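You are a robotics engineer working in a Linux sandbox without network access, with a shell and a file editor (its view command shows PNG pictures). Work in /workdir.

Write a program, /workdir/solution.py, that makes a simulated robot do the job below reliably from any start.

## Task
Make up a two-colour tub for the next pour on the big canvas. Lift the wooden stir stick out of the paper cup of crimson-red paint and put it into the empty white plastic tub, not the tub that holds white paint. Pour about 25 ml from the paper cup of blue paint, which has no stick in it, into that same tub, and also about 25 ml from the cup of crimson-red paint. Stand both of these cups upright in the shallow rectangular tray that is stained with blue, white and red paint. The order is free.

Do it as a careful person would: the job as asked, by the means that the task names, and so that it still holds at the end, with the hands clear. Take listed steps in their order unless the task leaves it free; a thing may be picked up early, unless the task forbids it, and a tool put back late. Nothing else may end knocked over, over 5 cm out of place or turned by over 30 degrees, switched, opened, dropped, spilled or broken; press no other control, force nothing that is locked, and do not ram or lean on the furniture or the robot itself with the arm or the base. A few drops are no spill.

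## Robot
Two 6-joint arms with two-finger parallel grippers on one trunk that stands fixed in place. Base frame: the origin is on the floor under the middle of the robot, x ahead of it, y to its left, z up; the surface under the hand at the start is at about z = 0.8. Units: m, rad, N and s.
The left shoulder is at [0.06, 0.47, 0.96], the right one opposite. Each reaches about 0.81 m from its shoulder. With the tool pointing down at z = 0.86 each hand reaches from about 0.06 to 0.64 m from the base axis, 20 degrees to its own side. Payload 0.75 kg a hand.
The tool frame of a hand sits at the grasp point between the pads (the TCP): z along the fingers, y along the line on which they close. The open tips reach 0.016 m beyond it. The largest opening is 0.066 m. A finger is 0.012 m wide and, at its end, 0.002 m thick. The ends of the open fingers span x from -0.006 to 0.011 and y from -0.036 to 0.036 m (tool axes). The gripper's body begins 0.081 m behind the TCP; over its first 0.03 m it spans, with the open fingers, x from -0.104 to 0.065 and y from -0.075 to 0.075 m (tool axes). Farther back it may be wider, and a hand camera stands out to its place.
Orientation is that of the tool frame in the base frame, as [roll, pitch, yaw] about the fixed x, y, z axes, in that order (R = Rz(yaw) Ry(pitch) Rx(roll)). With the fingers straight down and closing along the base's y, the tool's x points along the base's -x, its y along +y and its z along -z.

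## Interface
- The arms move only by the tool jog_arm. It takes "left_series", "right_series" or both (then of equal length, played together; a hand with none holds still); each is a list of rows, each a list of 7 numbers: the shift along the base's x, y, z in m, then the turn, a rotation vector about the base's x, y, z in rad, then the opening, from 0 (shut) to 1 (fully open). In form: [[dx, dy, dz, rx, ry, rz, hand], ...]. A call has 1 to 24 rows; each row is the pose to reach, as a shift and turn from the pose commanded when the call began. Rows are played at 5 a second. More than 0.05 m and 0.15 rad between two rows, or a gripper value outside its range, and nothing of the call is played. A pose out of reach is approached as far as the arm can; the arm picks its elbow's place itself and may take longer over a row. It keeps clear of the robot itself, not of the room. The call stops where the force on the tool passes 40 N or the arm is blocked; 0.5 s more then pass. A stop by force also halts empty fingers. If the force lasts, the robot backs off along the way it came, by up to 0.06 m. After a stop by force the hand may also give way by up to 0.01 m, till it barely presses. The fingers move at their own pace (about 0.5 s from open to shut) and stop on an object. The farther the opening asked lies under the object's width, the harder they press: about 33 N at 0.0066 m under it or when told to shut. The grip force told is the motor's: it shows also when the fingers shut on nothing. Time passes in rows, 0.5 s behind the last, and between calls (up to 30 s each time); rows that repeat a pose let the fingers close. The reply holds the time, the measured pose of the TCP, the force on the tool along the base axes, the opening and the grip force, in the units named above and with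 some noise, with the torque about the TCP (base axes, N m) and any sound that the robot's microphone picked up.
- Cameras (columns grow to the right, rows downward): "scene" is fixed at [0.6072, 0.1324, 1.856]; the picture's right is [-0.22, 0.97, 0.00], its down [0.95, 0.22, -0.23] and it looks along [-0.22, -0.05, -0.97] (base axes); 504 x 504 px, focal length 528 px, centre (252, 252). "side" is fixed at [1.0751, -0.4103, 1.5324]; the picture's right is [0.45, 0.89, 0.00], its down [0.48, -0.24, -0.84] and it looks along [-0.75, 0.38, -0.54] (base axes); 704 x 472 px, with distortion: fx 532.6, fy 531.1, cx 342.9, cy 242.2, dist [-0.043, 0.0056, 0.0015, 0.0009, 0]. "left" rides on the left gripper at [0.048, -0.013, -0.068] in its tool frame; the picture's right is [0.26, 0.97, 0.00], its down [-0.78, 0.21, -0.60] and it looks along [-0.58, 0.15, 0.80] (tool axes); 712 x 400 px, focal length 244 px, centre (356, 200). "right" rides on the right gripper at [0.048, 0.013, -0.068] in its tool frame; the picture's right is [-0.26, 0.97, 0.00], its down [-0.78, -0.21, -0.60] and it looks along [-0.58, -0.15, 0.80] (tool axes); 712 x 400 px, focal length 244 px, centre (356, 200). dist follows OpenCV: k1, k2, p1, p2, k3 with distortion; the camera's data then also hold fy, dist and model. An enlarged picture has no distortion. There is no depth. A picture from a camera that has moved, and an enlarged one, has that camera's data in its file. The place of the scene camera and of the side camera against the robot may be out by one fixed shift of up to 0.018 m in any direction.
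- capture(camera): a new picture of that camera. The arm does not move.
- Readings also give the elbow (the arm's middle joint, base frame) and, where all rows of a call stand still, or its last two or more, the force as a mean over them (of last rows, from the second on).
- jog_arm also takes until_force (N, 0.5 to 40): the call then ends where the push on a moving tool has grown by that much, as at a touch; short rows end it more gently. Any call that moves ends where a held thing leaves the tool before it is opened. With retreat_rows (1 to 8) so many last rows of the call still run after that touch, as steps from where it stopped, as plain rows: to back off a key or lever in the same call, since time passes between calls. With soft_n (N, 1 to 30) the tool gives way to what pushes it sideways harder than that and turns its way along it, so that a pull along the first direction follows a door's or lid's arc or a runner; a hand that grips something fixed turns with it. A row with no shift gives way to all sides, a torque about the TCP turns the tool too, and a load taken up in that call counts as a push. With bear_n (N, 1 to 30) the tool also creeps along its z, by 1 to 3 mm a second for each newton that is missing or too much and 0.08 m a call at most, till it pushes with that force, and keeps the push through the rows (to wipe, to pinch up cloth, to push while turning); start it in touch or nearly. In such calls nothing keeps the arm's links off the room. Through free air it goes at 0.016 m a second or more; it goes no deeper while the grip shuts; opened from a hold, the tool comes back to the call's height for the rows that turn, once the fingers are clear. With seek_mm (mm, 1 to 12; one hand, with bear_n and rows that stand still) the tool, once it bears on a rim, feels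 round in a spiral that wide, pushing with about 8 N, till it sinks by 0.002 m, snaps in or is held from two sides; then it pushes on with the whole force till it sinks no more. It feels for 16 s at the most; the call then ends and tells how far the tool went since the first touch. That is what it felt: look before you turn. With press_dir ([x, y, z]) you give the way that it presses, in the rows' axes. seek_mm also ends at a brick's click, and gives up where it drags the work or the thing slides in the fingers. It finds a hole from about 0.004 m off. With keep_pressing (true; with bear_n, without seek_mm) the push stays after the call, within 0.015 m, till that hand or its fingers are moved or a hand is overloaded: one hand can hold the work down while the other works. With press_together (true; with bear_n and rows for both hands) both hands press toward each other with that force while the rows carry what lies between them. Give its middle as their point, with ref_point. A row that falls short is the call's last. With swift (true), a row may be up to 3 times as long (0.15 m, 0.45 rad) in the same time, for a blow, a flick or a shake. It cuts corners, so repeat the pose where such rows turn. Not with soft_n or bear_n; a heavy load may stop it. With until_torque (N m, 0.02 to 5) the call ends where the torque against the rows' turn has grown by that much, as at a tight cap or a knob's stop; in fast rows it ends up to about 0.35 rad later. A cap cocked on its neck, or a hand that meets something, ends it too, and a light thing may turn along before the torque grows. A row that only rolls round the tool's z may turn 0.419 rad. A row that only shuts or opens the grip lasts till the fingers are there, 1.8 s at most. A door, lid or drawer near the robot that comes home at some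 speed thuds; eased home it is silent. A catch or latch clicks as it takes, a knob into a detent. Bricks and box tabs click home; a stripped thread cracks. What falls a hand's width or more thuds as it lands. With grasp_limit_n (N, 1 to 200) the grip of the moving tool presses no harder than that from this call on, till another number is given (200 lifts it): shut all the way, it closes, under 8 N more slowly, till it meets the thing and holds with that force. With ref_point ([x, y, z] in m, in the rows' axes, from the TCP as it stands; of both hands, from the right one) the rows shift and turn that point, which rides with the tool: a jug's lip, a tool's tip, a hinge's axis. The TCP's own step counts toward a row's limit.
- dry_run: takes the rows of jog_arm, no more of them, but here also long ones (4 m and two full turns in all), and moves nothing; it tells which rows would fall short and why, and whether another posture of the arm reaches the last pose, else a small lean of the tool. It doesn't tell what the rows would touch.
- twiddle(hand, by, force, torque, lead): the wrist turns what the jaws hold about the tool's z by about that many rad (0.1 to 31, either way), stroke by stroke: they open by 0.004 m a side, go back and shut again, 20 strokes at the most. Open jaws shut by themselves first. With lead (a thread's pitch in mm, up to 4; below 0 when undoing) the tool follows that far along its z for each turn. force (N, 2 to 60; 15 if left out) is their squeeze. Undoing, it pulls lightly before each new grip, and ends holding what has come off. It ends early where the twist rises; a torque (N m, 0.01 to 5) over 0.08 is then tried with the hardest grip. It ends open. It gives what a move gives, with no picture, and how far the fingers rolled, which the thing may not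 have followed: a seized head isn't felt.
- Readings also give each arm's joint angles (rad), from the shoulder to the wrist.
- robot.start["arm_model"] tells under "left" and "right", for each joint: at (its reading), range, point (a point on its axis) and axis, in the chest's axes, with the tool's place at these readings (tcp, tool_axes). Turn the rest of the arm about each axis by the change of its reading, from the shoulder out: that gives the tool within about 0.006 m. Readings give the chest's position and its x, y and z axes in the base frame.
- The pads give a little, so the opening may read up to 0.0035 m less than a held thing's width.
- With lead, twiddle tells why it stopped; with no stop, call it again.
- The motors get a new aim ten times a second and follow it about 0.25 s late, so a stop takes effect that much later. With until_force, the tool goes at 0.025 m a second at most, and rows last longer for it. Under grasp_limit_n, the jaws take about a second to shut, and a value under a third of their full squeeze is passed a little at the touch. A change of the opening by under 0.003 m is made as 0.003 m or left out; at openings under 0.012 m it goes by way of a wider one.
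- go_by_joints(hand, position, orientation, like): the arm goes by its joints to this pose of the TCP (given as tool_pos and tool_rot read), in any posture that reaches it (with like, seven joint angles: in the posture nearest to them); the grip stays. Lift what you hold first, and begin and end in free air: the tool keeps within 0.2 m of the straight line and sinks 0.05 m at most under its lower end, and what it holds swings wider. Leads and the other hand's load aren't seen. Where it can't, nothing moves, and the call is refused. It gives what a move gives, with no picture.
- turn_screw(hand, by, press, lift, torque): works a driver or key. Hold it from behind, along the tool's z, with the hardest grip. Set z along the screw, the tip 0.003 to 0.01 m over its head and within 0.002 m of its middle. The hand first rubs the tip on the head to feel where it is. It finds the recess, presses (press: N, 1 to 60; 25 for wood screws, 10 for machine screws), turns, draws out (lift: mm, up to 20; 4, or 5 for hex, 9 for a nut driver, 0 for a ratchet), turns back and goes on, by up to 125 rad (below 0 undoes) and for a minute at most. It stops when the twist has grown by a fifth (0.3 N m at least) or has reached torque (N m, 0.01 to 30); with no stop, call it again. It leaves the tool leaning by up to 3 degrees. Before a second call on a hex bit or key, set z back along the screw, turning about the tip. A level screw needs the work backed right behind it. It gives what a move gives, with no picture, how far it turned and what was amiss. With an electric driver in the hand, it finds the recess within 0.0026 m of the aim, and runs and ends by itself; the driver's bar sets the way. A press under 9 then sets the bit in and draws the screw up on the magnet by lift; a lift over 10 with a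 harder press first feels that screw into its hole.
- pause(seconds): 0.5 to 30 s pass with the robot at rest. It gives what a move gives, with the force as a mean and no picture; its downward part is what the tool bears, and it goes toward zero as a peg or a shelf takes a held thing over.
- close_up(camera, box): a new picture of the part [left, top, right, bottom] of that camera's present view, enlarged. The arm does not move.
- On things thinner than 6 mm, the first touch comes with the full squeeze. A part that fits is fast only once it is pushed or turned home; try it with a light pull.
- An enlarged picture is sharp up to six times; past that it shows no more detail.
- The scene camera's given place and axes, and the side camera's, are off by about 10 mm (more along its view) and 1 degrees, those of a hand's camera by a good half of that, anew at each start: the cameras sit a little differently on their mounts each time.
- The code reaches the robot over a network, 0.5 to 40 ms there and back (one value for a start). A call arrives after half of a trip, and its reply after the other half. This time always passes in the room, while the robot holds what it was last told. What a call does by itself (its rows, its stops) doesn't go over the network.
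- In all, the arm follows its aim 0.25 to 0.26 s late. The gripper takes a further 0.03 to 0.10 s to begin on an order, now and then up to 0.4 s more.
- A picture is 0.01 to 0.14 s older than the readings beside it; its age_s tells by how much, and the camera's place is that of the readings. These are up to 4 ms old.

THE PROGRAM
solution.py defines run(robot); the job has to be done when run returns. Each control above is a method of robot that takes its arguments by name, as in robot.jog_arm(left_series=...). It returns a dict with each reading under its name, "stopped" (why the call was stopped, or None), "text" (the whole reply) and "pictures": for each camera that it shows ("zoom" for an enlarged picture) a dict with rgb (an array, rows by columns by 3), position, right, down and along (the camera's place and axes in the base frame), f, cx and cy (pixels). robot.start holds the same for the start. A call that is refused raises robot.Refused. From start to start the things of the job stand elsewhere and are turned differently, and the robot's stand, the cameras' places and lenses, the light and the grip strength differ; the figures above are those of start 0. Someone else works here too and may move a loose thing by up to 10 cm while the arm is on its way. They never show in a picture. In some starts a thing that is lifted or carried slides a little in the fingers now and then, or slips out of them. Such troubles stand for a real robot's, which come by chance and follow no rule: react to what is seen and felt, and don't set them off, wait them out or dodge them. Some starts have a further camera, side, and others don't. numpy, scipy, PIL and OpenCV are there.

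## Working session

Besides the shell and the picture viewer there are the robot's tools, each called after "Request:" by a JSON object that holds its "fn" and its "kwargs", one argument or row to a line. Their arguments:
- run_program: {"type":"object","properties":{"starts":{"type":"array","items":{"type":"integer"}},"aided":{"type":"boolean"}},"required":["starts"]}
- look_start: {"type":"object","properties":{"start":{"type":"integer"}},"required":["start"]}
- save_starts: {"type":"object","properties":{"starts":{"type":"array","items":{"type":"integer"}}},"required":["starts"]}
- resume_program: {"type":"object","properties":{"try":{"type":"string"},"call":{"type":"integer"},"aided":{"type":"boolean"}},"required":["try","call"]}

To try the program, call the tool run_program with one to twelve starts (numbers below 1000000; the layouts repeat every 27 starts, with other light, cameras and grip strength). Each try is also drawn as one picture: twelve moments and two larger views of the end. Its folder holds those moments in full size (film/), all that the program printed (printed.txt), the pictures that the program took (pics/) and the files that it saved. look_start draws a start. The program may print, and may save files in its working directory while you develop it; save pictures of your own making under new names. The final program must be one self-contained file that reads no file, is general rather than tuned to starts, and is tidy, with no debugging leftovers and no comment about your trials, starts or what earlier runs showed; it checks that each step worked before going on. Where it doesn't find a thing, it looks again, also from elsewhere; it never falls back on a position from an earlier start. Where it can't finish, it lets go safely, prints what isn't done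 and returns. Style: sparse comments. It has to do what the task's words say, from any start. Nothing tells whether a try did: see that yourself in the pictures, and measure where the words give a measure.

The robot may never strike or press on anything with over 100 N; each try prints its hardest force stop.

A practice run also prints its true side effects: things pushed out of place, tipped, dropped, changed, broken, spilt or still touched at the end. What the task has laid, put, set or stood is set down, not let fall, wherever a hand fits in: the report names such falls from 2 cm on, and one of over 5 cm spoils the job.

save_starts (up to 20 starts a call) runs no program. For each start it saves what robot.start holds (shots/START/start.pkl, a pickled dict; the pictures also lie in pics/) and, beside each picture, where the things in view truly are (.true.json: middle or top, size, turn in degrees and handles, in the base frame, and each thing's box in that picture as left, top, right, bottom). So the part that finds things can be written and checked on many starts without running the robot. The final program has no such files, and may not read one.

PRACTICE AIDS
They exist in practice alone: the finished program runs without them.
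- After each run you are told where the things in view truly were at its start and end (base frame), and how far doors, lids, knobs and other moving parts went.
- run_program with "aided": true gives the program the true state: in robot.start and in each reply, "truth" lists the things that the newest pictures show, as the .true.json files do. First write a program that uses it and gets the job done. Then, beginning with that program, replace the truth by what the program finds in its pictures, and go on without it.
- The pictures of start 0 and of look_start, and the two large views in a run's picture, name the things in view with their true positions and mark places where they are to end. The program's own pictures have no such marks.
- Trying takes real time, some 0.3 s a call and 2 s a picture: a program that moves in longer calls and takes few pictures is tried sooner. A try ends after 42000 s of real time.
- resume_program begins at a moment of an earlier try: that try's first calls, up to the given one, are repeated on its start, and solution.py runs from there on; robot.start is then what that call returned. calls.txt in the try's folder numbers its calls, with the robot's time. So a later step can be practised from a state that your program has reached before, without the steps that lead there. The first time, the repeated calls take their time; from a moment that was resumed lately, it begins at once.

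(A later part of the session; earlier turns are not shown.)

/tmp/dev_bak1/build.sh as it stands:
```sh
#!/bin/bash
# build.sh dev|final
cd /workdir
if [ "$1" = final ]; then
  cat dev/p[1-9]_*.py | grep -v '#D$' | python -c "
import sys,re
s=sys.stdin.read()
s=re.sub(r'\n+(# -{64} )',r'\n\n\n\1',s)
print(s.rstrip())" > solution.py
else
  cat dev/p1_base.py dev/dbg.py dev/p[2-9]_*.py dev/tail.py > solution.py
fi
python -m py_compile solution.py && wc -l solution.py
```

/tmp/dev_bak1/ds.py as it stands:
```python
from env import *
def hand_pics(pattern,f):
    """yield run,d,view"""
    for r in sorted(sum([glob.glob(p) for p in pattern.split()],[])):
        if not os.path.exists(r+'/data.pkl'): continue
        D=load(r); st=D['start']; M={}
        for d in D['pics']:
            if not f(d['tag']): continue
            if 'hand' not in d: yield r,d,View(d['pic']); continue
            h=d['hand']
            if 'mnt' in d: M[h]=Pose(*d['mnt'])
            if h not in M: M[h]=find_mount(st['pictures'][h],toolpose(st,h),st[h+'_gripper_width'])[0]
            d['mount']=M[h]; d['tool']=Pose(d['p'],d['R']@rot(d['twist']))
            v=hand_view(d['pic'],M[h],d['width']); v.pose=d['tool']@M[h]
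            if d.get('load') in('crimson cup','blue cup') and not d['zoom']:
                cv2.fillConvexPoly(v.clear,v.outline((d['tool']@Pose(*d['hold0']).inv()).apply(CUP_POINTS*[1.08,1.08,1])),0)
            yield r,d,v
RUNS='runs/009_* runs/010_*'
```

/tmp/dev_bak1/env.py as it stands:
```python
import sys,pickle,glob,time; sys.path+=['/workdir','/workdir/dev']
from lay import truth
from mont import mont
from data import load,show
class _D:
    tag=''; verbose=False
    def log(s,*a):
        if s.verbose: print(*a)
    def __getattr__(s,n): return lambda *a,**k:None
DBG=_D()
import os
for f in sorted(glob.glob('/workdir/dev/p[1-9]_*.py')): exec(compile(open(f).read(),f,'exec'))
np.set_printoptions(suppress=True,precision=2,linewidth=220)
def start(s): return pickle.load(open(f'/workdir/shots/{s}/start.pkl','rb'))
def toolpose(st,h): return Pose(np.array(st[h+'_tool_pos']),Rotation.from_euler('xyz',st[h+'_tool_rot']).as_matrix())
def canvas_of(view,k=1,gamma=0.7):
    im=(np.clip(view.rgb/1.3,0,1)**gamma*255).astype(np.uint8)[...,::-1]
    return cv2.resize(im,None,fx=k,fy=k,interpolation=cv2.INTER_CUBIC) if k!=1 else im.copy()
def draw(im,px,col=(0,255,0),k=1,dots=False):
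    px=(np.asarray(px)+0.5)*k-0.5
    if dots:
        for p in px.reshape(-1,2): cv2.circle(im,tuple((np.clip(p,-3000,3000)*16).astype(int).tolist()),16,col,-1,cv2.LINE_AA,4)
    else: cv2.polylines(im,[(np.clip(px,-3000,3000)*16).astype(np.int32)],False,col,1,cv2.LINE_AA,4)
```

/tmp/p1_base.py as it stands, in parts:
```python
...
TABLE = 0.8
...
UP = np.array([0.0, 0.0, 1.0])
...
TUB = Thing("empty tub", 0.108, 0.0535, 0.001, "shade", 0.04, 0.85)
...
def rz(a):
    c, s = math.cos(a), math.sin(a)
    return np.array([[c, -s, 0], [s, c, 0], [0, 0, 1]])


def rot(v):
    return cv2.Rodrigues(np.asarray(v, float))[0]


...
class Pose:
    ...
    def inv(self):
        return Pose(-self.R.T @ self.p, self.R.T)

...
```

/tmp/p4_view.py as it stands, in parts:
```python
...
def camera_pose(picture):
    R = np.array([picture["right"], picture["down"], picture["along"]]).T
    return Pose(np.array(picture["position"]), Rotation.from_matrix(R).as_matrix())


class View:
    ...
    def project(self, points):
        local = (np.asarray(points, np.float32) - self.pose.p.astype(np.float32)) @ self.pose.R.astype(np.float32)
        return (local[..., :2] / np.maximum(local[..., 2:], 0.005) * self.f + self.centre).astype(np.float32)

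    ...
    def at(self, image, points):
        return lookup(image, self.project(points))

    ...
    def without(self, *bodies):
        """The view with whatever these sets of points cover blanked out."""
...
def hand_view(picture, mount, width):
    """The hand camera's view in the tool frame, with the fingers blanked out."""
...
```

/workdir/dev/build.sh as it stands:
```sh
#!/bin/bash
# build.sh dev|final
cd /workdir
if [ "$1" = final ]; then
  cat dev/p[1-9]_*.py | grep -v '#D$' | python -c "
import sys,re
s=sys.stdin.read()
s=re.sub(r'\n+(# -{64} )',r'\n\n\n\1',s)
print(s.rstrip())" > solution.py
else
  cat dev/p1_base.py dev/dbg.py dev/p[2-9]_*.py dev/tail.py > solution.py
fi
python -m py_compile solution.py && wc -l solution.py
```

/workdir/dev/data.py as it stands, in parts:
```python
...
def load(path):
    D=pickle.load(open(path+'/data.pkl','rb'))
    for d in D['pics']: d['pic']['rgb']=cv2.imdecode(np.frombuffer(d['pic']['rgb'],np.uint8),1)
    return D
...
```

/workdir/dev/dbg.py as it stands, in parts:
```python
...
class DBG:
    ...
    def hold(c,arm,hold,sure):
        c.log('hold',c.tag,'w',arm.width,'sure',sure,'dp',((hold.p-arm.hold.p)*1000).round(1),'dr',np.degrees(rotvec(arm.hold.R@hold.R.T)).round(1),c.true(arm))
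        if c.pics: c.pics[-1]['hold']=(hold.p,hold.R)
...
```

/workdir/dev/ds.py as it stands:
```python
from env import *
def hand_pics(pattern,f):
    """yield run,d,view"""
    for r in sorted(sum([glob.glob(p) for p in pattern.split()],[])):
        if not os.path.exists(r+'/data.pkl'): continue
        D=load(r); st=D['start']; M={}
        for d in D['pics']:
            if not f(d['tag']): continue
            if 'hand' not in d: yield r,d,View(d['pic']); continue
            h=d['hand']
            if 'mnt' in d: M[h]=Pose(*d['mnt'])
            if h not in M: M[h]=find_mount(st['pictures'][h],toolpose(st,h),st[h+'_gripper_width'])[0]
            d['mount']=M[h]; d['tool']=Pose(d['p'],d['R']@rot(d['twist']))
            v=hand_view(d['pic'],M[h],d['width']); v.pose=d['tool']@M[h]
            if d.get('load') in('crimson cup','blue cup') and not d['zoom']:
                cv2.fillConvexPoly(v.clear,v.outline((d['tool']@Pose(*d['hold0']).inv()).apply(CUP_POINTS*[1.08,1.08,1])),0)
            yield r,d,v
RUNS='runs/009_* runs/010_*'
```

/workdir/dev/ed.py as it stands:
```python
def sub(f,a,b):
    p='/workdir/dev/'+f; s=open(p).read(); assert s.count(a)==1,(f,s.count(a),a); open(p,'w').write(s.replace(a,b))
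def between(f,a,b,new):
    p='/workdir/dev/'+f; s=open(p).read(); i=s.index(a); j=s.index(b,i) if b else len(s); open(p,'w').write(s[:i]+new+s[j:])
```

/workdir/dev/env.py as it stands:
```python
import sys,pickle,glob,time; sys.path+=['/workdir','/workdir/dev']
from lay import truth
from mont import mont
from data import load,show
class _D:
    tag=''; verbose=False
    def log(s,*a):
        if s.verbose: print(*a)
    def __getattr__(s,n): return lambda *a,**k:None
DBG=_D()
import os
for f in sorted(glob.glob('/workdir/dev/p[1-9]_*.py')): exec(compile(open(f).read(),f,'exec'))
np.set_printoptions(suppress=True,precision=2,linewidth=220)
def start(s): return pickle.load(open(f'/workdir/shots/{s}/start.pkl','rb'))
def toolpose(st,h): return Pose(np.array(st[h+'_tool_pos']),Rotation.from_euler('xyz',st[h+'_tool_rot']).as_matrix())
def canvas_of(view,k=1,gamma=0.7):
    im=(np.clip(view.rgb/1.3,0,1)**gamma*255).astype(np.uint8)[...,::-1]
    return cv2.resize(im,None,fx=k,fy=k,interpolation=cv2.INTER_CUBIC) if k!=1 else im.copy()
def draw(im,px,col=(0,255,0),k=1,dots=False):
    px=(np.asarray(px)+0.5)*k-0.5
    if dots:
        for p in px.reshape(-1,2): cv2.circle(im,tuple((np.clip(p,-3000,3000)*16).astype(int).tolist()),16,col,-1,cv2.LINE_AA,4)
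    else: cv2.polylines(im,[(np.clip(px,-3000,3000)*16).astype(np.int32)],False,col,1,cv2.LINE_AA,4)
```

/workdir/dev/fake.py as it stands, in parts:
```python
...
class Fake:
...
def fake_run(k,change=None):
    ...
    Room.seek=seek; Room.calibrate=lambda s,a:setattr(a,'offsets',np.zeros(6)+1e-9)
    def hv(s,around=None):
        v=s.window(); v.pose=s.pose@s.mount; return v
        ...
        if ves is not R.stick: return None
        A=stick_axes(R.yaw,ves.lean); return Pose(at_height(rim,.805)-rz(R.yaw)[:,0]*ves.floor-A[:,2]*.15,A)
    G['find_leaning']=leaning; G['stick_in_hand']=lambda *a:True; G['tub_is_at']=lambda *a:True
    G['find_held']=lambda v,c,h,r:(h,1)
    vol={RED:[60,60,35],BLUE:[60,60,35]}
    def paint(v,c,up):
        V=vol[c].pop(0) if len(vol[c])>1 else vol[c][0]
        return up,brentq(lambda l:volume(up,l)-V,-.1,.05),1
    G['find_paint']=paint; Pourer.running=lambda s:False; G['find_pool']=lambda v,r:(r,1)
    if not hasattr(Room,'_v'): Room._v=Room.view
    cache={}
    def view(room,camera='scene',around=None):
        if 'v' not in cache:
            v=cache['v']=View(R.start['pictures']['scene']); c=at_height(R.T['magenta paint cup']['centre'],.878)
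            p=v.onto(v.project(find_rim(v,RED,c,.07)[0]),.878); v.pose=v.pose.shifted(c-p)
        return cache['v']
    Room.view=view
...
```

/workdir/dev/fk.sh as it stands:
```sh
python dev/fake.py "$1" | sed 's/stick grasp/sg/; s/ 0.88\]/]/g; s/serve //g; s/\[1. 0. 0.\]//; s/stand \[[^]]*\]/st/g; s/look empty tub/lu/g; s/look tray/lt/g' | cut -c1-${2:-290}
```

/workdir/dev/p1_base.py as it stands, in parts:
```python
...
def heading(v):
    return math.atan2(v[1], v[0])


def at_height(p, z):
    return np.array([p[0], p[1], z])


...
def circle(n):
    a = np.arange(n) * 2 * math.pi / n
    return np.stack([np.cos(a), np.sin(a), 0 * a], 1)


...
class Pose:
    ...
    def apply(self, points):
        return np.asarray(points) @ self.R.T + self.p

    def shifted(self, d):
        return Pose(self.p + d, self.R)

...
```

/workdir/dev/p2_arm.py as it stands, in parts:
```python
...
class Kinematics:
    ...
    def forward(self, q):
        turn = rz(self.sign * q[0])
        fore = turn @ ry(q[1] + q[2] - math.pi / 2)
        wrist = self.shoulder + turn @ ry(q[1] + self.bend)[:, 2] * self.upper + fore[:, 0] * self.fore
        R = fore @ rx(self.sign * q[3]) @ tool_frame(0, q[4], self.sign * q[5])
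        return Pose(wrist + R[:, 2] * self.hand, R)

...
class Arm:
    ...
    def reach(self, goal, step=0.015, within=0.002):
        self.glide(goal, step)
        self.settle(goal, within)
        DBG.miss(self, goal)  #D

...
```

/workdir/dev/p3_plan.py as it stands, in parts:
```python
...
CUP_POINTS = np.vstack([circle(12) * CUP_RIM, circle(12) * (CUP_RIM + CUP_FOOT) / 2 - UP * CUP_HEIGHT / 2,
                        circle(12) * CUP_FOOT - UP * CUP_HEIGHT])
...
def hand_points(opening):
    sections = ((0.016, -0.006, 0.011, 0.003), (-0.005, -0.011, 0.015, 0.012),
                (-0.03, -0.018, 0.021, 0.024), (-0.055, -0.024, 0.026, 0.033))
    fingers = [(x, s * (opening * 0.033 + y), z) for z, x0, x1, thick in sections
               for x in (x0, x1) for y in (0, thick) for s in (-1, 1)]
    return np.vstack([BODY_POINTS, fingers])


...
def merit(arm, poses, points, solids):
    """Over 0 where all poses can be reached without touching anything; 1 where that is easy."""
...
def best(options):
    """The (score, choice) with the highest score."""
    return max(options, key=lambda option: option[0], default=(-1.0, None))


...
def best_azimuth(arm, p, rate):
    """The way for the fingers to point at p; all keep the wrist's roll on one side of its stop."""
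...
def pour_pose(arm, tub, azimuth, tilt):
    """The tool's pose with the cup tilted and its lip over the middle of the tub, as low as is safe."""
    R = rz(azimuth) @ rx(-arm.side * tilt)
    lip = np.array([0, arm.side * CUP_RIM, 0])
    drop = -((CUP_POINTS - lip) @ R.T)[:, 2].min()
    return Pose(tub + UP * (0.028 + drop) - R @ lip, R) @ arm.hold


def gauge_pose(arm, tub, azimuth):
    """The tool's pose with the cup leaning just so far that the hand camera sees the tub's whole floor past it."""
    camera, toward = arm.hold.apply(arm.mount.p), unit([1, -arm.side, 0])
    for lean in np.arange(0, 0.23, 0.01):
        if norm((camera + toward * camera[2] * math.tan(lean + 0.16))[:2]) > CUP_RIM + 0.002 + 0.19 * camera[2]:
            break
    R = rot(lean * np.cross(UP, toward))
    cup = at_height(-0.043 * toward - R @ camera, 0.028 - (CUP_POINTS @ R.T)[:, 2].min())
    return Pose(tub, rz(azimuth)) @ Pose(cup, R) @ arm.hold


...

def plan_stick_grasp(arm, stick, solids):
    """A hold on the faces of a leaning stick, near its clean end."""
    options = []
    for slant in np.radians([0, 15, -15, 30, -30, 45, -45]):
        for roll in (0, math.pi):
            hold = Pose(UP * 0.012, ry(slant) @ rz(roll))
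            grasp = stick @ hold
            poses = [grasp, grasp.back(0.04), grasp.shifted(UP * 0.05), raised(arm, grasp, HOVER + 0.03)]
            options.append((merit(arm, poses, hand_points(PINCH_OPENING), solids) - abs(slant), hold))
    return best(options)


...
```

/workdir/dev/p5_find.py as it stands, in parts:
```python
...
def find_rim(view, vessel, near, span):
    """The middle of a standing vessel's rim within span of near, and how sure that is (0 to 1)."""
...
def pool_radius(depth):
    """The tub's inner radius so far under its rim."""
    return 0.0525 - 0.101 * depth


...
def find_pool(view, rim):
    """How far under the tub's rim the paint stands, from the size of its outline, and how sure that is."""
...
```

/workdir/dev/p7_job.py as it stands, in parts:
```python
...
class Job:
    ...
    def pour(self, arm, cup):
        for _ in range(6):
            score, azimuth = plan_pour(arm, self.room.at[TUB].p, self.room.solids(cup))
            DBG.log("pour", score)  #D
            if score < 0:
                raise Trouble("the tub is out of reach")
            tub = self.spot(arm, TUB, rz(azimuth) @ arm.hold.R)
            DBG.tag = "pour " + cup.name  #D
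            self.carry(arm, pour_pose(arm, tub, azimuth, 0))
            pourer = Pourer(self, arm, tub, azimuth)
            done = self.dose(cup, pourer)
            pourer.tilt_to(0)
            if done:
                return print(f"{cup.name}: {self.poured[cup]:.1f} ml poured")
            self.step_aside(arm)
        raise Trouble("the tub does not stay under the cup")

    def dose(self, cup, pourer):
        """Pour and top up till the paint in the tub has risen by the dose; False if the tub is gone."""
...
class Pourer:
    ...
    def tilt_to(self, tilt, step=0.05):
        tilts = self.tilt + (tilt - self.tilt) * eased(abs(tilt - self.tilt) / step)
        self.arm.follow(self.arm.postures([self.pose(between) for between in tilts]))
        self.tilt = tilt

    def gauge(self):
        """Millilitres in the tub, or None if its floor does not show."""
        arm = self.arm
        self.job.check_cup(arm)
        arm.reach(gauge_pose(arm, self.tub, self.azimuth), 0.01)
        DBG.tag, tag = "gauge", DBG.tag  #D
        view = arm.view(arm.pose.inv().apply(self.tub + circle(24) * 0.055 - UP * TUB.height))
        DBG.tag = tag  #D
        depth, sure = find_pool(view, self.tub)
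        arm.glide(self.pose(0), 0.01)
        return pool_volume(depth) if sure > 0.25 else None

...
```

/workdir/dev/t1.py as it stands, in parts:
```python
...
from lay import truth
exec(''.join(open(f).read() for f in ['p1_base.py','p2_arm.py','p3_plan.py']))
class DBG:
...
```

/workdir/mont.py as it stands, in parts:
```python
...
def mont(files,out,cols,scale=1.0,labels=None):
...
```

```bash
cd /workdir/dev; cat > a.py <<'E'
from ed import *
sub('p7_job.py','''            done = self.dose(cup, pourer)
            pourer.tilt_to(0)
            if done:
                return print(f"{cup.name}: {self.poured[cup]:.1f} ml poured")
''','''            if self.dose(cup, pourer):
                print(f"{cup.name}: {self.poured[cup]:.1f} ml poured")
                return
            pourer.tilt_to(0)
''')
sub('fake.py','def hv(s,around=None):','def hv(s,around=None,with_cup=False):')
sub('fake.py',"G['find_pool']=lambda v,r:(r,1)","G['find_pool']=lambda v,r:(0.101-0.0022*sum(job.pours.values()),1)")
E
python a.py; cd ..; bash dev/fk.sh "range(27)" 200
cd dev; cat > a.py <<'E'
from ds import *
class A: side=1
for r,d,v in hand_pics('../runs/026_*',lambda t:t=='gauge'):
    if not d['zoom']:
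        a=A(); a.hold=Pose(*d['hold0']); a.mount=d['mount']
        tub=np.array([.35,.3,.908]); P=gauge_pose(a,tub,0.)
        w=hand_view({**d['pic'],'rgb':np.full_like(d['pic']['rgb'],255)},a.mount,d['width']); w.clear[int(w.project(UP * 0.016)[1]):] = 0
        w=w.without(a.hold.inv().apply(CUP_POINTS*[1.08,1.08,1])); w.pose=P@a.mount
        ring=tub-UP*.095+circle(90)*.043
        print(r[-2:],d['t'],'lean',np.degrees(math.acos((P@a.hold.inv()).R[2,2])).round(),'shown',w.at(w.clear,ring[None]).mean().round(2),end=' | ')
E
python a.py
```

```text
0 t347 cpu5 0.006 (0.055, 'airbrush/spot empty tub') sg 0.67 |B 0.47|pour 0.88|st 0.56|R 0.38|pour 1.00|st 0.86|Done.
1 t380 cpu7 0.006 (0.013, 'blue stir stick/shut') sg 0.67 |B 0.27|relay right 0.65 68.64|B 0.27|relay right 0.65 68.64|st 0.99|B 0.61|pour 0.67|st 0.85|R 0.38|pour 1.00|st 0.97|Done.
2 t383 cpu6 0.006 (0.13, 'white stir stick/stand') sg 0.67 |B -1.00|relay right 0.65 68.64|B -1.00|relay right 0.65 68.64|st 0.98|B 0.54|pour 0.73|st 0.87|R 0.38|pour 0.99|st 0.98|Done.
3 t352 cpu5 0.006 (0.017, 'upturned paper cup/near') sg 0.67 |B 0.33|pour 0.90|st 0.99|R 0.38|pour 1.00|st 0.98|Done.
4 t379 cpu8 0.006 (0.017, 'upturned paper cup/near') sg 0.68 |B -1.00|relay right 0.65 68.64|B -1.00|relay right 0.65 68.64|st 1.00|B 0.67|pour 0.76|st 0.99|R 0.38|pour 1.00|st 0.95|Done.
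5 t407 cpu8 0.005 (0.038, 'airbrush/shut') sg 0.56 |B -1.00|relay right 0.45 49.39|B -1.00|relay right 0.45 49.39|st 0.49|B 0.63|pour 0.74|st 0.63|R -1.00|relay left 0.51 55.25|st 1.00|R 0.63|pour 0.7
6 t382 cpu6 0.006 (0.099, 'blue stir stick/near') sg 0.67 |B -1.00|relay right 0.59 68.64|B -1.00|relay right 0.59 68.64|st 0.53|B 0.42|pour 0.69|st 0.96|R 0.38|pour 1.00|st 0.98|Done.
7 t348 cpu5 0.006 (0.017, 'upturned paper cup/near') sg 0.67 |B 0.54|pour 0.74|st 0.97|R 0.38|pour 1.00|st 0.96|Done.
8 t347 cpu5 0.006 (0.017, 'upturned paper cup/near') sg 0.67 |B 0.48|pour 0.68|st 0.87|R 0.37|pour 1.00|st 0.97|Done.
9 t349 cpu5 0.006 (0.017, 'upturned paper cup/near') sg 0.67 |B 0.48|pour 0.99|st 0.88|R 0.38|pour 1.00|st 0.95|Done.
10 t346 cpu5 0.006 (0.057, 'airbrush/spot empty tub') sg 0.67 |B 0.58|pour 0.73|st 0.90|R 0.38|pour 1.00|st 0.95|Done.
11 t347 cpu5 0.008 (0.056, 'airbrush/spot empty tub') sg 0.85 |B 0.61|pour 0.83|st 0.98|R 0.53|pour 1.00|st 0.94|Done.
12 t351 cpu5 0.006 (0.055, 'airbrush/spot empty tub') sg 0.67 |B 0.57|pour 0.79|st 0.99|R 0.38|pour 1.00|st 0.95|Done.
13 t349 cpu5 0.006 (0.066, 'airbrush/spot empty tub') sg 0.67 |B 0.51|pour 1.00|st 0.88|R 0.38|pour 1.00|st 0.97|Done.
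14 t347 cpu5 0.008 (0.049, 'airbrush/spot empty tub') sg 0.85 |B 0.50|pour 1.00|st 1.00|R 0.53|pour 1.00|st 0.91|Done.
15 t346 cpu5 0.006 (0.061, 'airbrush/spot empty tub') sg 0.67 |B 0.57|pour 0.71|st 0.73|R 0.38|pour 1.00|st 0.95|Done.
16 t342 cpu5 0.008 (0.052, 'airbrush/spot empty tub') sg 0.85 |B 1.00|pour 0.79|st 0.81|R 0.53|pour 1.00|st 0.93|Done.
17 t380 cpu6 0.006 (0.017, 'upturned paper cup/near') sg 0.67 |B -1.00|relay right 0.62 68.64|B -1.00|relay right 0.62 68.64|st 0.53|B 0.42|pour 0.69|st 0.97|R 0.38|pour 1.00|st 0.98|Done.
18 t378 cpu7 0.006 (0.017, 'upturned paper cup/near') sg 0.67 |B -1.00|relay right 0.65 68.64|B -1.00|relay right 0.65 68.64|st 1.00|B 0.68|pour 0.70|st 0.97|R 0.37|pour 1.00|st 0.97|Done.
19 t386 cpu6 0.006 (0.013, 'blue stir stick/shut') sg 0.67 |B -1.00|relay right 0.62 68.64|B -1.00|relay right 0.62 68.64|st 0.98|B 0.46|pour 0.71|st 0.96|R 0.37|pour 1.00|st 0.98|Done.
20 t378 cpu8 0.008 (0.049, 'airbrush/spot empty tub') sg 0.85 |B -1.00|relay right 0.65 68.64|B -1.00|relay right 0.65 68.64|st 0.70|B 0.62|pour 0.86|st 1.00|R 0.53|pour 1.00|st 0.93|Done.
21 t381 cpu6 0.006 (0.013, 'blue stir stick/shut') sg 0.67 |B -1.00|relay right 0.65 68.64|B -1.00|relay right 0.65 68.64|st 0.98|B 0.76|pour 0.67|st 0.87|R 0.38|pour 1.00|st 0.97|Done.
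22 t348 cpu5 0.008 (0.012, 'upturned paper cup/near') sg 0.85 |B 0.57|pour 0.68|st 0.97|R 0.53|pour 0.92|st 0.98|Done.
23 t376 cpu7 0.006 (0.023, 'blue stir stick/shut') sg 0.67 |B -1.00|relay right 0.65 68.64|B -1.00|relay right 0.65 68.64|st 1.00|B 0.64|pour 0.69|st 0.95|R 0.38|pour 1.00|st 0.98|Done.
24 t411 cpu8 0.008 (0.018, 'blue stir stick/shut') sg 0.56 |B -1.00|relay right 0.62 68.64|B -1.00|relay right 0.62 68.64|st 0.98|B 0.45|pour 0.75|st 0.60|R -1.00|relay left 0.51 55.25|st 1.00|R 0.63|
25 t385 cpu6 0.006 (0.13, 'white stir stick/stand') sg 0.67 |B -0.15|relay right 0.64 68.64|B -0.15|relay right 0.64 68.64|st 0.98|B 0.46|pour 0.74|st 0.96|R 0.38|pour 1.00|st 0.98|Done.
26 t384 cpu6 0.005 (0.099, 'blue stir stick/stick over') sg 0.67 |B -1.00|relay right 0.41 49.39|B -1.00|relay right 0.41 49.39|st 0.36|B 0.82|pour 0.72|st 0.82|R 0.38|pour 1.00|st 0.99|Done.
17 219.4 lean 5.0 shown 1.0 | 17 275.4 lean 6.0 shown 1.0 | 17 293.2 lean 6.0 shown 1.0 | 17 374.1 lean 11.0 shown 1.0 | 17 430.5 lean 11.0 shown 1.0 | 17 448.1 lean 11.0 shown 1.0 | 18 227.2 lean 3.0 shown 1.0 | 18 285.2 lean 3.0 shown 1.0 | 18 302.5 lean 3.0 shown 1.0 | 18 422.4 lean 1.0 shown 0.87 | 18 477.5 lean 0.0 shown 0.78 | 18 494.6 lean 0.0 shown 0.78 | 18 577.9 lean 0.0 shown 0.79 | 18 596.0 lean 0.0 shown 0.79 | 20 288.7 lean 5.0 shown 1.0 | 20 345.6 lean 5.0 shown 1.0 | 20 364.0 lean 5.0 shown 1.0 | 20 445.9 lean 9.0 shown 1.0 | 20 502.1 lean 10.0 shown 1.0 | 20 519.1 lean 10.0 shown 1.0 | 20 584.8 lean 12.0 shown 1.0 | 20 601.9 lean 12.0 shown 1.0 | 20 653.2 lean 10.0 shown 1.0 | 20 671.1 lean 10.0 shown 1.0 | 
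```

```bash
cd /workdir/dev; cat > a.py <<'E'
from ed import *
between('p3_plan.py','def gauge_pose','def plan_stick_grasp','''def plan_gauge(arm):
    """The tool over the tub (origin amid its rim), leaning just so far that the camera sees the floor past the cup."""
    window, camera = arm.window(), arm.hold.apply(arm.mount.p)
    floor = circle(36) * 0.046 - UP * (TUB.height - 0.008)
    options = []
    for turn in np.radians([30, 45, 60, 75, 90]):
        toward = rz(-arm.side * turn)[:, 0]
        for lean in np.arange(0, 0.25, 0.03):
            R = rot(lean * np.cross(UP, toward))
            cup = at_height(-0.043 * toward - R @ camera, 0.028 - (CUP_POINTS @ R.T)[:, 2].min())
            pose = Pose(cup, R) @ arm.hold
            window.pose = pose @ arm.mount
            options.append((window.at(window.clear, floor[None]).mean() - 0.3 * lean, pose))
    return best(options)[1]


def plan_pour(arm, tub, solids):
    gauging = plan_gauge(arm)

    def rate(azimuth):
        poses = [pour_pose(arm, tub, azimuth, tilt) for tilt in np.radians([0, 20, 40, 60, 80])]
        return merit(arm, [*poses, Pose(tub, rz(azimuth)) @ gauging], hand_points(0.1), solids)

    return best_azimuth(arm, tub, rate)


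''')
sub('p7_job.py','arm.reach(gauge_pose(arm, self.tub, self.azimuth), 0.01)','arm.reach(Pose(self.tub, rz(self.azimuth)) @ plan_gauge(arm), 0.01)')
E
python a.py; cat > a.py <<'E'
from ds import *
class A: side=1
for r,d,v in hand_pics('../runs/026_*',lambda t:t=='gauge'):
    if not d['zoom']:
        a=A(); a.hold=Pose(*d['hold0']); a.mount=d['mount']
        w=hand_view({**d['pic'],'rgb':np.full_like(d['pic']['rgb'],255)},a.mount,d['width']); w.clear[int(w.project(UP * 0.016)[1]):] = 0
        w=w.without(a.hold.inv().apply(CUP_POINTS*[1.08,1.08,1])); a.window=lambda:w
        P=plan_gauge(a)
        w.pose=P@a.mount
        ring=-UP*.095+circle(90)*.043
        print(r[-2:],int(d['t']),np.degrees(math.acos((P@a.hold.inv()).R[2,2])).round(),np.degrees(heading(-w.pose.p)).round(),w.at(w.clear,ring[None]).mean().round(2),end=' | ')
E
python a.py; cd ..;  bash dev/fk.sh "range(0,27,3)" 200
```

```text
17 219 5.0 -30.0 1.0 | 17 275 5.0 -30.0 1.0 | 17 293 5.0 -30.0 1.0 | 17 374 12.0 -30.0 1.0 | 17 430 12.0 -30.0 1.0 | 17 448 12.0 -30.0 1.0 | 18 227 3.0 -30.0 1.0 | 18 285 3.0 -45.0 1.0 | 18 302 3.0 -45.0 1.0 | 18 422 0.0 -60.0 1.0 | 18 477 0.0 -75.0 1.0 | 18 494 0.0 -75.0 1.0 | 18 577 0.0 -75.0 1.0 | 18 596 0.0 -75.0 1.0 | 20 288 3.0 -45.0 1.0 | 20 345 5.0 -30.0 1.0 | 20 364 5.0 -30.0 1.0 | 20 445 9.0 -30.0 1.0 | 20 502 10.0 -30.0 1.0 | 20 519 10.0 -30.0 1.0 | 20 584 12.0 -45.0 1.0 | 20 601 12.0 -45.0 1.0 | 20 653 10.0 -30.0 1.0 | 20 671 10.0 -30.0 1.0 | 0 t347 cpu5 0.006 (0.055, 'airbrush/spot empty tub') sg 0.67 |B 0.47|pour 0.88|st 0.56|R 0.38|pour 1.00|st 0.86|Done.
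3 t352 cpu6 0.006 (0.017, 'upturned paper cup/near') sg 0.67 |B 0.33|pour 0.90|st 0.99|R 0.38|pour 1.00|st 0.98|Done.
6 t381 cpu6 0.006 (0.099, 'blue stir stick/near') sg 0.67 |B -1.00|relay right 0.59 68.64|B -1.00|relay right 0.59 68.64|st 0.53|B 0.42|pour 0.69|st 0.96|R 0.38|pour 1.00|st 0.98|Done.
9 t349 cpu5 0.006 (0.017, 'upturned paper cup/near') sg 0.67 |B 0.48|pour 0.99|st 0.88|R 0.38|pour 1.00|st 0.95|Done.
12 t349 cpu5 0.006 (0.055, 'airbrush/spot empty tub') sg 0.67 |B 0.57|pour 0.79|st 0.99|R 0.38|pour 1.00|st 0.95|Done.
15 t347 cpu5 0.006 (0.061, 'airbrush/spot empty tub') sg 0.67 |B 0.57|pour 0.71|st 0.73|R 0.38|pour 1.00|st 0.95|Done.
18 t377 cpu7 0.006 (0.017, 'upturned paper cup/near') sg 0.67 |B -1.00|relay right 0.65 68.64|B -1.00|relay right 0.65 68.64|st 1.00|B 0.68|pour 0.70|st 0.97|R 0.37|pour 1.00|st 0.97|Done.
21 t383 cpu6 0.006 (0.013, 'blue stir stick/shut') sg 0.67 |B -1.00|relay right 0.65 68.64|B -1.00|relay right 0.65 68.64|st 0.98|B 0.76|pour 0.67|st 0.87|R 0.38|pour 1.00|st 0.97|Done.
24 t411 cpu8 0.008 (0.018, 'blue stir stick/shut') sg 0.56 |B -1.00|relay right 0.62 68.64|B -1.00|relay right 0.62 68.64|st 0.98|B 0.45|pour 0.75|st 0.60|R -1.00|relay left 0.51 55.25|st 1.00|R 0.63|
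```

```bash
cd /workdir; bash dev/build.sh dev
```

```text
1846 solution.py
```

Request:
{"fn": "run_program", "kwargs": {
  "starts": [20,23,24],
  "aided": true
}}

```text
start 20: the program ran to its end; ended at 476 s after 206 calls; force stops 0; side effects: none; picture: runs/027_start20/film.png
truly, at the start (base frame, m): magenta stir stick middle [0.675, 0.288, 0.867], turned 148.0 degrees; used mixing tub middle [0.341, 0.32, 0.854], turned -177.0 degrees; blue paint cup middle [0.548, -0.039, 0.839], turned 7.0 degrees; drip tray middle [0.504, 0.185, 0.811], turned -98.0 degrees; magenta paint cup middle [0.693, 0.277, 0.839], turned 90.0 degrees; white stir stick middle [0.427, -0.391, 0.861], turned 109.0 degrees; white paint tub middle [0.43, -0.4, 0.854], turned 90.0 degrees; airbrush middle [0.522, 0.392, 0.808], turned 179.0 degrees; white paint bottle cap middle [0.368, -0.82, 0.951], turned 130.0 degrees
truly, at the end (base frame, m): magenta stir stick middle [0.336, 0.328, 0.861], turned 149.0 degrees; used mixing tub middle [0.341, 0.32, 0.854], turned -177.0 degrees; blue paint cup middle [0.51, 0.138, 0.843], turned 24.0 degrees; drip tray middle [0.504, 0.185, 0.811], turned -98.0 degrees; magenta paint cup middle [0.508, 0.226, 0.843], turned 65.0 degrees; white paint bottle cap middle [0.368, -0.82, 0.951], turned 130.0 degrees; white stir stick middle [0.427, -0.391, 0.861], turned 109.0 degrees; white paint tub middle [0.43, -0.4, 0.854], turned 90.0 degrees; white paint bottle middle [0.368, -0.82, 0.878], turned 130.0 degrees; turquoise paint bottle cap middle [0.38, -0.902, 0.951], turned 116.0 degrees; airbrush middle [0.522, 0.392, 0.808], turned 179.0 degrees
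truly, parts that move: airbrush trigger slides from 0 (shut) to 3 (open) mm: -0 at the start, -0 to -0 on the way, -0 at the end
blue cup: 21.8 ml poured
crimson cup: 23.2 ml poured
Done.

start 23: the program ran to its end; ended at 566 s after 237 calls; force stops 0; side effects: none; picture: runs/027_start23/film.png
truly, at the start (base frame, m): magenta stir stick middle [0.675, 0.238, 0.867], turned 148.0 degrees; used mixing tub middle [0.337, 0.137, 0.854], turned -79.0 degrees; blue paint cup middle [0.477, -0.112, 0.839], turned -100.0 degrees; drip tray middle [0.511, 0.174, 0.811], turned -94.0 degrees; magenta paint cup middle [0.693, 0.227, 0.839], turned 90.0 degrees; blue stir stick middle [0.39, -0.15, 0.801], turned 90.0 degrees; airbrush trigger middle [0.512, 0.315, 0.811], slid to -0.0 (shut 0.0, open 0.003); airbrush middle [0.522, 0.342, 0.808], turned 179.0 degrees
truly, at the end (base frame, m): magenta stir stick middle [0.335, 0.147, 0.861], turned 124.0 degrees; used mixing tub middle [0.337, 0.137, 0.854], turned -79.0 degrees; blue paint cup middle [0.523, 0.127, 0.843], turned -103.0 degrees; drip tray middle [0.511, 0.174, 0.811], turned -95.0 degrees; magenta paint cup middle [0.532, 0.216, 0.843], turned 69.0 degrees; white stir stick middle [0.427, -0.441, 0.861], turned 109.0 degrees; white paint tub middle [0.43, -0.45, 0.854], turned 90.0 degrees; white paint bottle cap middle [0.368, -0.87, 0.951], turned 130.0 degrees
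truly, parts that move: airbrush trigger slides from 0 (shut) to 3 (open) mm: -0 at the start, -0 to -0 on the way, -0 at the end
blue cup: 27.8 ml poured
crimson cup: 22.0 ml poured
Done.

start 24: the program ran to its end; ended at 670 s after 277 calls; force stops 0; side effects: none; picture: runs/027_start24/film.png
truly, at the start (base frame, m): magenta stir stick middle [0.675, 0.188, 0.867], turned 148.0 degrees; used mixing tub middle [0.371, 0.069, 0.854], turned -113.0 degrees; blue paint cup middle [0.503, -0.052, 0.839], turned -169.0 degrees; drip tray middle [0.521, 0.111, 0.811], turned 93.0 degrees; magenta paint cup middle [0.693, 0.177, 0.839], turned 90.0 degrees; blue stir stick middle [0.39, -0.2, 0.801], turned 90.0 degrees; airbrush trigger middle [0.512, 0.265, 0.811], slid to -0.0 (shut 0.0, open 0.003); airbrush middle [0.522, 0.292, 0.808], turned 179.0 degrees
truly, at the end (base frame, m): magenta stir stick middle [0.363, 0.074, 0.861], turned 126.0 degrees; used mixing tub middle [0.371, 0.069, 0.854], turned -113.0 degrees; blue paint cup middle [0.537, 0.056, 0.843], turned -157.0 degrees; drip tray middle [0.521, 0.111, 0.811], turned 93.0 degrees; magenta paint cup middle [0.523, 0.148, 0.843], turned 54.0 degrees; white paint tub middle [0.43, -0.5, 0.854], turned 90.0 degrees; white paint bottle cap middle [0.368, -0.92, 0.951], turned 130.0 degrees
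truly, parts that move: airbrush trigger slides from 0 (shut) to 3 (open) mm: -0 at the start, -0 to -0 on the way, -0 at the end
blue cup: 26.1 ml poured
crimson cup: 22.3 ml poured
Done.
```

```bash
cd /workdir; grep -h " pool \| poured\| drain \| lip \|TROUBLE\|paint \[" runs/027_*/log.txt | cut -c1-110; cd dev; python t_level.py '../runs/027_*' 2>&1 | grep ml; cat t_level.py
```

```text
 212.0 pool [  -0.865    2.059 -100.083] 0.54
 216.3 poured blue cup 0.0
 221.5 paint [ 21.772  21.375 -82.88   60.123] 47.086 0.272
 228.8 paint [ 52.675  52.218 -87.451  57.681] 55.107 0.505
 232.4 drain [ 66.142  66.322 -90.07 ] ([0.293, 0.297, 0.97], 67)
 246.9 lip 0.0
 268.5 pool [ -0.934   1.756 -96.585] 0.634
 272.7 poured blue cup 19.913
 281.2 drain [ 67.96   68.244 -89.856] ([0.294, 0.294, 0.97], 69)
 295.7 lip 0.0
 317.9 pool [ -0.852   2.677 -96.261] 0.663
 322.4 poured blue cup 21.775
 388.6 pool [  0.313   1.751 -95.781] 0.657
 392.8 poured crimson cup 0.0
 397.9 paint [ 21.772  21.543 -80.36   46.662] 92.661 0.503
 403.8 paint [ 39.214  39.259 -96.799  49.74 ] 82.776 0.357
 408.0 drain [ 57.182  57.282 -89.656] ([0.294, 0.289, 0.973], 56)
 422.6 lip 0.0
 443.4 pool [  0.471   0.856 -91.799] 0.757
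 447.5 poured crimson cup 23.162
 216.2 pool [   1.494    1.573 -101.643] 0.607
 220.3 poured blue cup 0.0
 225.3 paint [ 21.772  21.101 -84.913  53.426] 69.923 0.679
 231.6 paint [ 45.978  45.749 -86.353  54.126] 67.437 0.636
 235.6 drain [ 61.892  61.953 -89.751] ([0.28, 0.134, 0.977], 61)
 250.1 lip 0.0
 272.9 pool [  1.819   1.091 -98.081] 0.676
 277.1 poured blue cup 20.135
 285.0 drain [ 63.441  63.955 -90.117] ([0.277, 0.132, 0.974], 63)
 299.5 lip 0.0
 320.6 pool [  2.129   0.68  -96.738] 0.697
 324.9 poured blue cup 27.811
 395.4 pool [  0.936   1.5   -96.777] 0.701
 399.5 poured crimson cup 0.0
 404.5 paint [ 21.772  21.21  -83.521  45.736] 95.495 0.741
 410.2 paint [ 38.287  38.032 -90.588  46.302] 93.772 0.758
 415.1 drain [ 54.036  54.557 -89.723] ([0.28, 0.124, 0.978], 53)
 429.6 lip 0.571
 444.3 lip 0.571
 459.0 lip 0.562
 480.3 pool [  1.185   0.854 -94.808] 0.733
 484.5 poured crimson cup 11.341
 491.5 drain [ 57.943  57.79  -89.634] ([0.28, 0.126, 0.977], 56)
 506.0 lip 0.0
 531.3 pool [  0.862   1.36  -92.975] 0.783
 535.5 poured crimson cup 21.999
 253.9 pool [  0.978   1.249 -99.377] 0.609
 257.9 poured blue cup 0.0
 262.9 paint [ 21.772  21.208 -89.062  56.806] 58.081 0.568
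 269.7 paint [ 49.358  49.388 -87.721  56.668] 58.553 0.559
 273.6 drain [ 64.899  65.091 -90.155] ([0.315, 0.058, 0.968], 65)
 288.2 lip 0.0
 309.3 pool [  0.547   0.705 -96.071] 0.598
 313.3 poured blue cup 18.874
 321.5 drain [ 66.999  66.722 -89.935] ([0.316, 0.058, 0.969], 66)
 336.1 lip 0.0
 358.5 pool [  1.261   0.147 -94.812] 0.661
 362.8 poured blue cup 26.143
 480.9 pool [ -0.392  -0.25  -95.161] 0.691
 485.1 poured crimson cup 0.0
 490.2 paint [ 21.772  21.784 -84.837  53.225] 70.637 0.348
 496.6 paint [ 45.777  45.574 -86.685  52.974] 71.532 0.401
 500.2 drain [ 60.584  60.663 -89.749] ([0.316, 0.058, 0.971], 60)
 514.8 lip 0.0
 536.5 pool [ -0.365  -0.078 -91.63 ] 0.74
 540.7 poured crimson cup 20.576
 548.0 drain [ 61.952  62.135 -90.037] ([0.317, 0.058, 0.97], 61)
 562.5 lip 0.0
 583.5 pool [ -0.232  -0.022 -91.696] 0.742
 587.7 poured crimson cup 20.191
 595.8 drain [ 63.437  63.56  -90.063] ([0.317, 0.056, 0.968], 62)
 610.3 lip 0.0
 633.2 pool [ -0.892   1.    -91.34 ] 0.631
 638.1 poured crimson cup 22.28
../runs/027_start20 blue cup: 21.8 ml poured|crimson cup: 23.2 ml poured|Done.|
  t94 z-103.1 0.0ml  t128 z-103.3 -1.2ml  t172 z-103.2 -0.6ml  t348 z-98.3 28.5ml  t473 z-94.5 51.5ml
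../runs/027_start23 blue cup: 27.8 ml poured|crimson cup: 22.0 ml poured|Done.|
  t93 z-107.7 0.0ml  t127 z-107.6 0.5ml  t169 z-107.7 0.0ml  t350 z-102.5 28.9ml  t562 z-98.4 52.2ml
../runs/027_start24 blue cup: 26.1 ml poured|crimson cup: 22.3 ml poured|Done.|
  t95 z-101.5 0.0ml  t126 z-101.6 -0.6ml  t170 z-101.6 -0.6ml  t221 z-101.6 -0.6ml  t389 z-98.2 20.0ml  t437 z-98.2 20.0ml  t663 z-93.9 46.4ml
from ds import *
# independent check of the doses: level in the tub from scene close-ups
def level(v,truth):
    c=at_height(truth['used mixing tub']['centre'],.908)
    rim,sure=find_rim(v,TUB,c,0.035)
    p=v.onto(v.project(rim),.908)
    fine=circle(160)[::-1]*(TUB.radius-TUB.bead/2)
    sc=bead_score(v,TUB,lambda g:(p+g*[1,1,0])[:,None]+fine*(1+g[:,2:,None]),np.zeros(3))
    g,_=search(sc,np.zeros(3),[.001,.001,.05],3000,10); p=p+g*[1,1,0]; k=1+g[2]
    far=heading(p-v.pose.p); turns=far+np.linspace(-1.3,1.3,90); ring=np.stack([np.cos(turns),np.sin(turns),0*turns],1)
    L=np.log(v.smooth(1.0)[...,1]+.05); zs=np.arange(-.11,-.08,.0001); S=[]
    for z in zs:
        px=v.project(p+k*(ring*(0.0525+z*0.101)+UP*z))[None]; n=normals(px)
        S.append(np.sort(np.abs(lookup(L,px+n)-lookup(L,px-n))[0])[20:].mean())
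    z=zs[np.argmax(S)]
    return z,k,v.project(p+k*(ring*(0.0525+z*0.101)+UP*z)),v.project(p+fine*k)
if __name__=='__main__':
  ims=[]; last=None
  for r,d,v in hand_pics(sys.argv[1],lambda t:t.startswith('stick scene')):
    if not d['zoom'] or norm(v.project(at_height(d['truth']['used mixing tub']['centre'],.908))-np.array(v.clear.shape[::-1])/2)>170: continue
    z,k,px,rim=level(v,d['truth'])
    if r!=last: z0=z; print(); print(r,open(r+'/printed.txt').read().replace('\n','|')[:150]); last=r
    vol=lambda z:math.pi*((0.0525+z*.101)**3-(0.0525+z0*.101)**3)/3/.101*1e6
    print('  t%.0f z%.1f %.1fml'%(d['t'],z*1000,vol(z)*-.1065/z0*1.02),end='')
    im=canvas_of(v); draw(im,px[::4],dots=True); draw(im,rim[::4],dots=True); ims.append(cv2.resize(im,(300,300)))
  print(); mont(ims,'m1.png',5,1)
```

```bash
cd /workdir/dev; cat > a.py <<'E'
from ds import *
ims=[]
for r,d,v in hand_pics('../runs/027_*',lambda t:t=='gauge'):
    st=load(r)['start'] if not ims or r!=last else st; last=r
    nominal=toolpose(st,'left').inv()@camera_pose(st['pictures']['left'])
    kin=Kinematics(st,'left')
    hold=Pose(*d['hold0']); t=d['truth']['used mixing tub']
    v=v.without((d['tool']@hold.inv()).apply(CUP_POINTS*[1.08,1.08,1]))
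    rim=at_height(t['centre'],TABLE+TUB.height)+d['shift']*0
    cam=camera_pose(d['pic']); tool=cam@nominal.inv()
    err=kin.forward(d['q']).inv()@kin.forward(d['q']+d['offsets'])
    now=(tool@err).shifted(d['shift'])
    got=[]
    DBG.log=lambda *a:got.append(a)
    depth,s=find_pool(v,rim+(np.array([0.003,0.007,0]) if r[-2:]=='20' else 0))
    m=got[0][1]/1000+rim+(np.array([0.003,0.007,0]) if r[-2:]=='20' else 0)
    rr,rs=find_rim(v,TUB,m*[1,1,0]+UP*.908,0.01)
    print(r[-2:],d['t'],'creep',(now.p-d['tool'].p)*1000,'depth %.2f %.2f'%(depth*1000,s),'rim',(rr-at_height(m,.908))*1000,round(rs,2),'q',d['q'])
    ring=m+circle(60)*pool_radius(depth)
    im=canvas_of(v,1,0.5); im[v.clear<0.5]//=2
    draw(im,v.project(ring),dots=True)
    cv2.putText(im,r[-2:]+' %d'%d['t'],(105,20),0,0.6,(0,255,0),2)
    ims.append(im[:,100:])
mont([ims[i] for i in (0,1,2,3,4,11,12,13,14,15,16,17)],'m1.png',3,1)
E
python a.py
```

```text
20 212.0 creep [ 0.58 -3.01 -0.32] depth 100.07 0.54 rim [ 1.52  0.34 -2.43] 0.59 q [ 0.29 -0.22  2.02  0.03  1.23  2.32]
20 268.5 creep [ 0.33 -2.79 -0.32] depth 96.58 0.63 rim [-4.51 -3.71 -7.26] 0.64 q [ 0.3  -0.22  2.02  0.03  1.22  2.32]
20 317.9 creep [ 0.41 -2.52 -0.7 ] depth 96.26 0.66 rim [  3.43 -12.6   -5.95] 0.38 q [ 0.4  -0.24  2.08 -0.25  1.13  2.52]
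20 388.6 creep [ 0.58 -2.8  -0.2 ] depth 95.77 0.66 rim [  1.9  -10.04  -3.46] 0.58 q [ 0.28 -0.29  2.1   0.04  1.18  2.43]
20 443.4 creep [ 0.56 -2.5   0.  ] depth 91.81 0.76 rim [  1.85 -10.79  -3.79] 0.56 q [ 0.3  -0.24  2.04  0.03  1.24  2.46]
23 216.2 creep [-1.33 -1.01 -0.58] depth 92.45 0.33 rim [ 1.8  -6.91 -1.32] 0.76 q [ 0.74 -0.08  1.89  0.01  1.03  2.33]
23 272.9 creep [-1.16 -1.02 -0.59] depth 89.11 0.36 rim [-1.58 -5.78 -5.66] 0.8 q [ 0.73 -0.04  1.84  0.02  1.06  2.33]
23 320.6 creep [-1.25 -0.53 -0.77] depth 87.80 0.35 rim [-2.37 -3.88 -5.26] 0.65 q [ 0.74  0.01  1.77 -0.    1.13  2.35]
23 395.4 creep [-1.4  -1.01 -0.85] depth 88.63 0.38 rim [-0.16 -9.69 -1.07] 0.73 q [ 0.76 -0.11  1.93 -0.02  0.89  2.48]
23 480.3 creep [-1.29 -0.85 -0.28] depth 85.73 0.36 rim [ 1.32 -6.88  0.15] 0.79 q [ 0.77 -0.13  1.93 -0.02  0.97  2.5 ]
23 531.3 creep [-1.21 -1.13 -0.77] depth 86.55 0.42 rim [ 0.32 -2.54 -0.01] 0.78 q [ 0.76 -0.11  1.92 -0.03  0.91  2.48]
24 253.9 creep [ 0.44 -2.22  0.36] depth 99.41 0.61 rim [ -5.13  -7.66 -11.03] 0.65 q [0.79 0.17 1.59 0.1  1.11 2.49]
24 309.3 creep [ 0.45 -1.69  0.2 ] depth 96.04 0.60 rim [-3.05 -7.24 -3.59] 0.62 q [0.79 0.17 1.58 0.09 1.13 2.49]
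24 358.5 creep [ 0.06 -1.7   0.29] depth 94.82 0.66 rim [ 0.1  -9.04  2.54] 0.66 q [0.78 0.21 1.53 0.07 1.15 2.5 ]
24 480.9 creep [ 0.38 -1.52  0.27] depth 95.13 0.69 rim [ 4.13 -6.89 -0.04] 0.57 q [0.8  0.32 1.34 0.02 1.3  2.51]
24 536.5 creep [ 0.33 -1.65  0.26] depth 91.64 0.74 rim [ 2.39  3.25 -8.91] 0.56 q [ 0.81  0.37  1.25 -0.01  1.37  2.54]
24 583.5 creep [ 0.42 -1.79  0.18] depth 91.68 0.74 rim [  2.28   3.2  -10.11] 0.54 q [ 0.81  0.38  1.25 -0.01  1.37  2.54]
24 633.2 creep [ 0.39 -1.76  0.23] depth 91.33 0.63 rim [ 2.47  2.89 -3.94] 0.38 q [ 0.89  0.35  1.33 -0.28  1.28  2.66]
```

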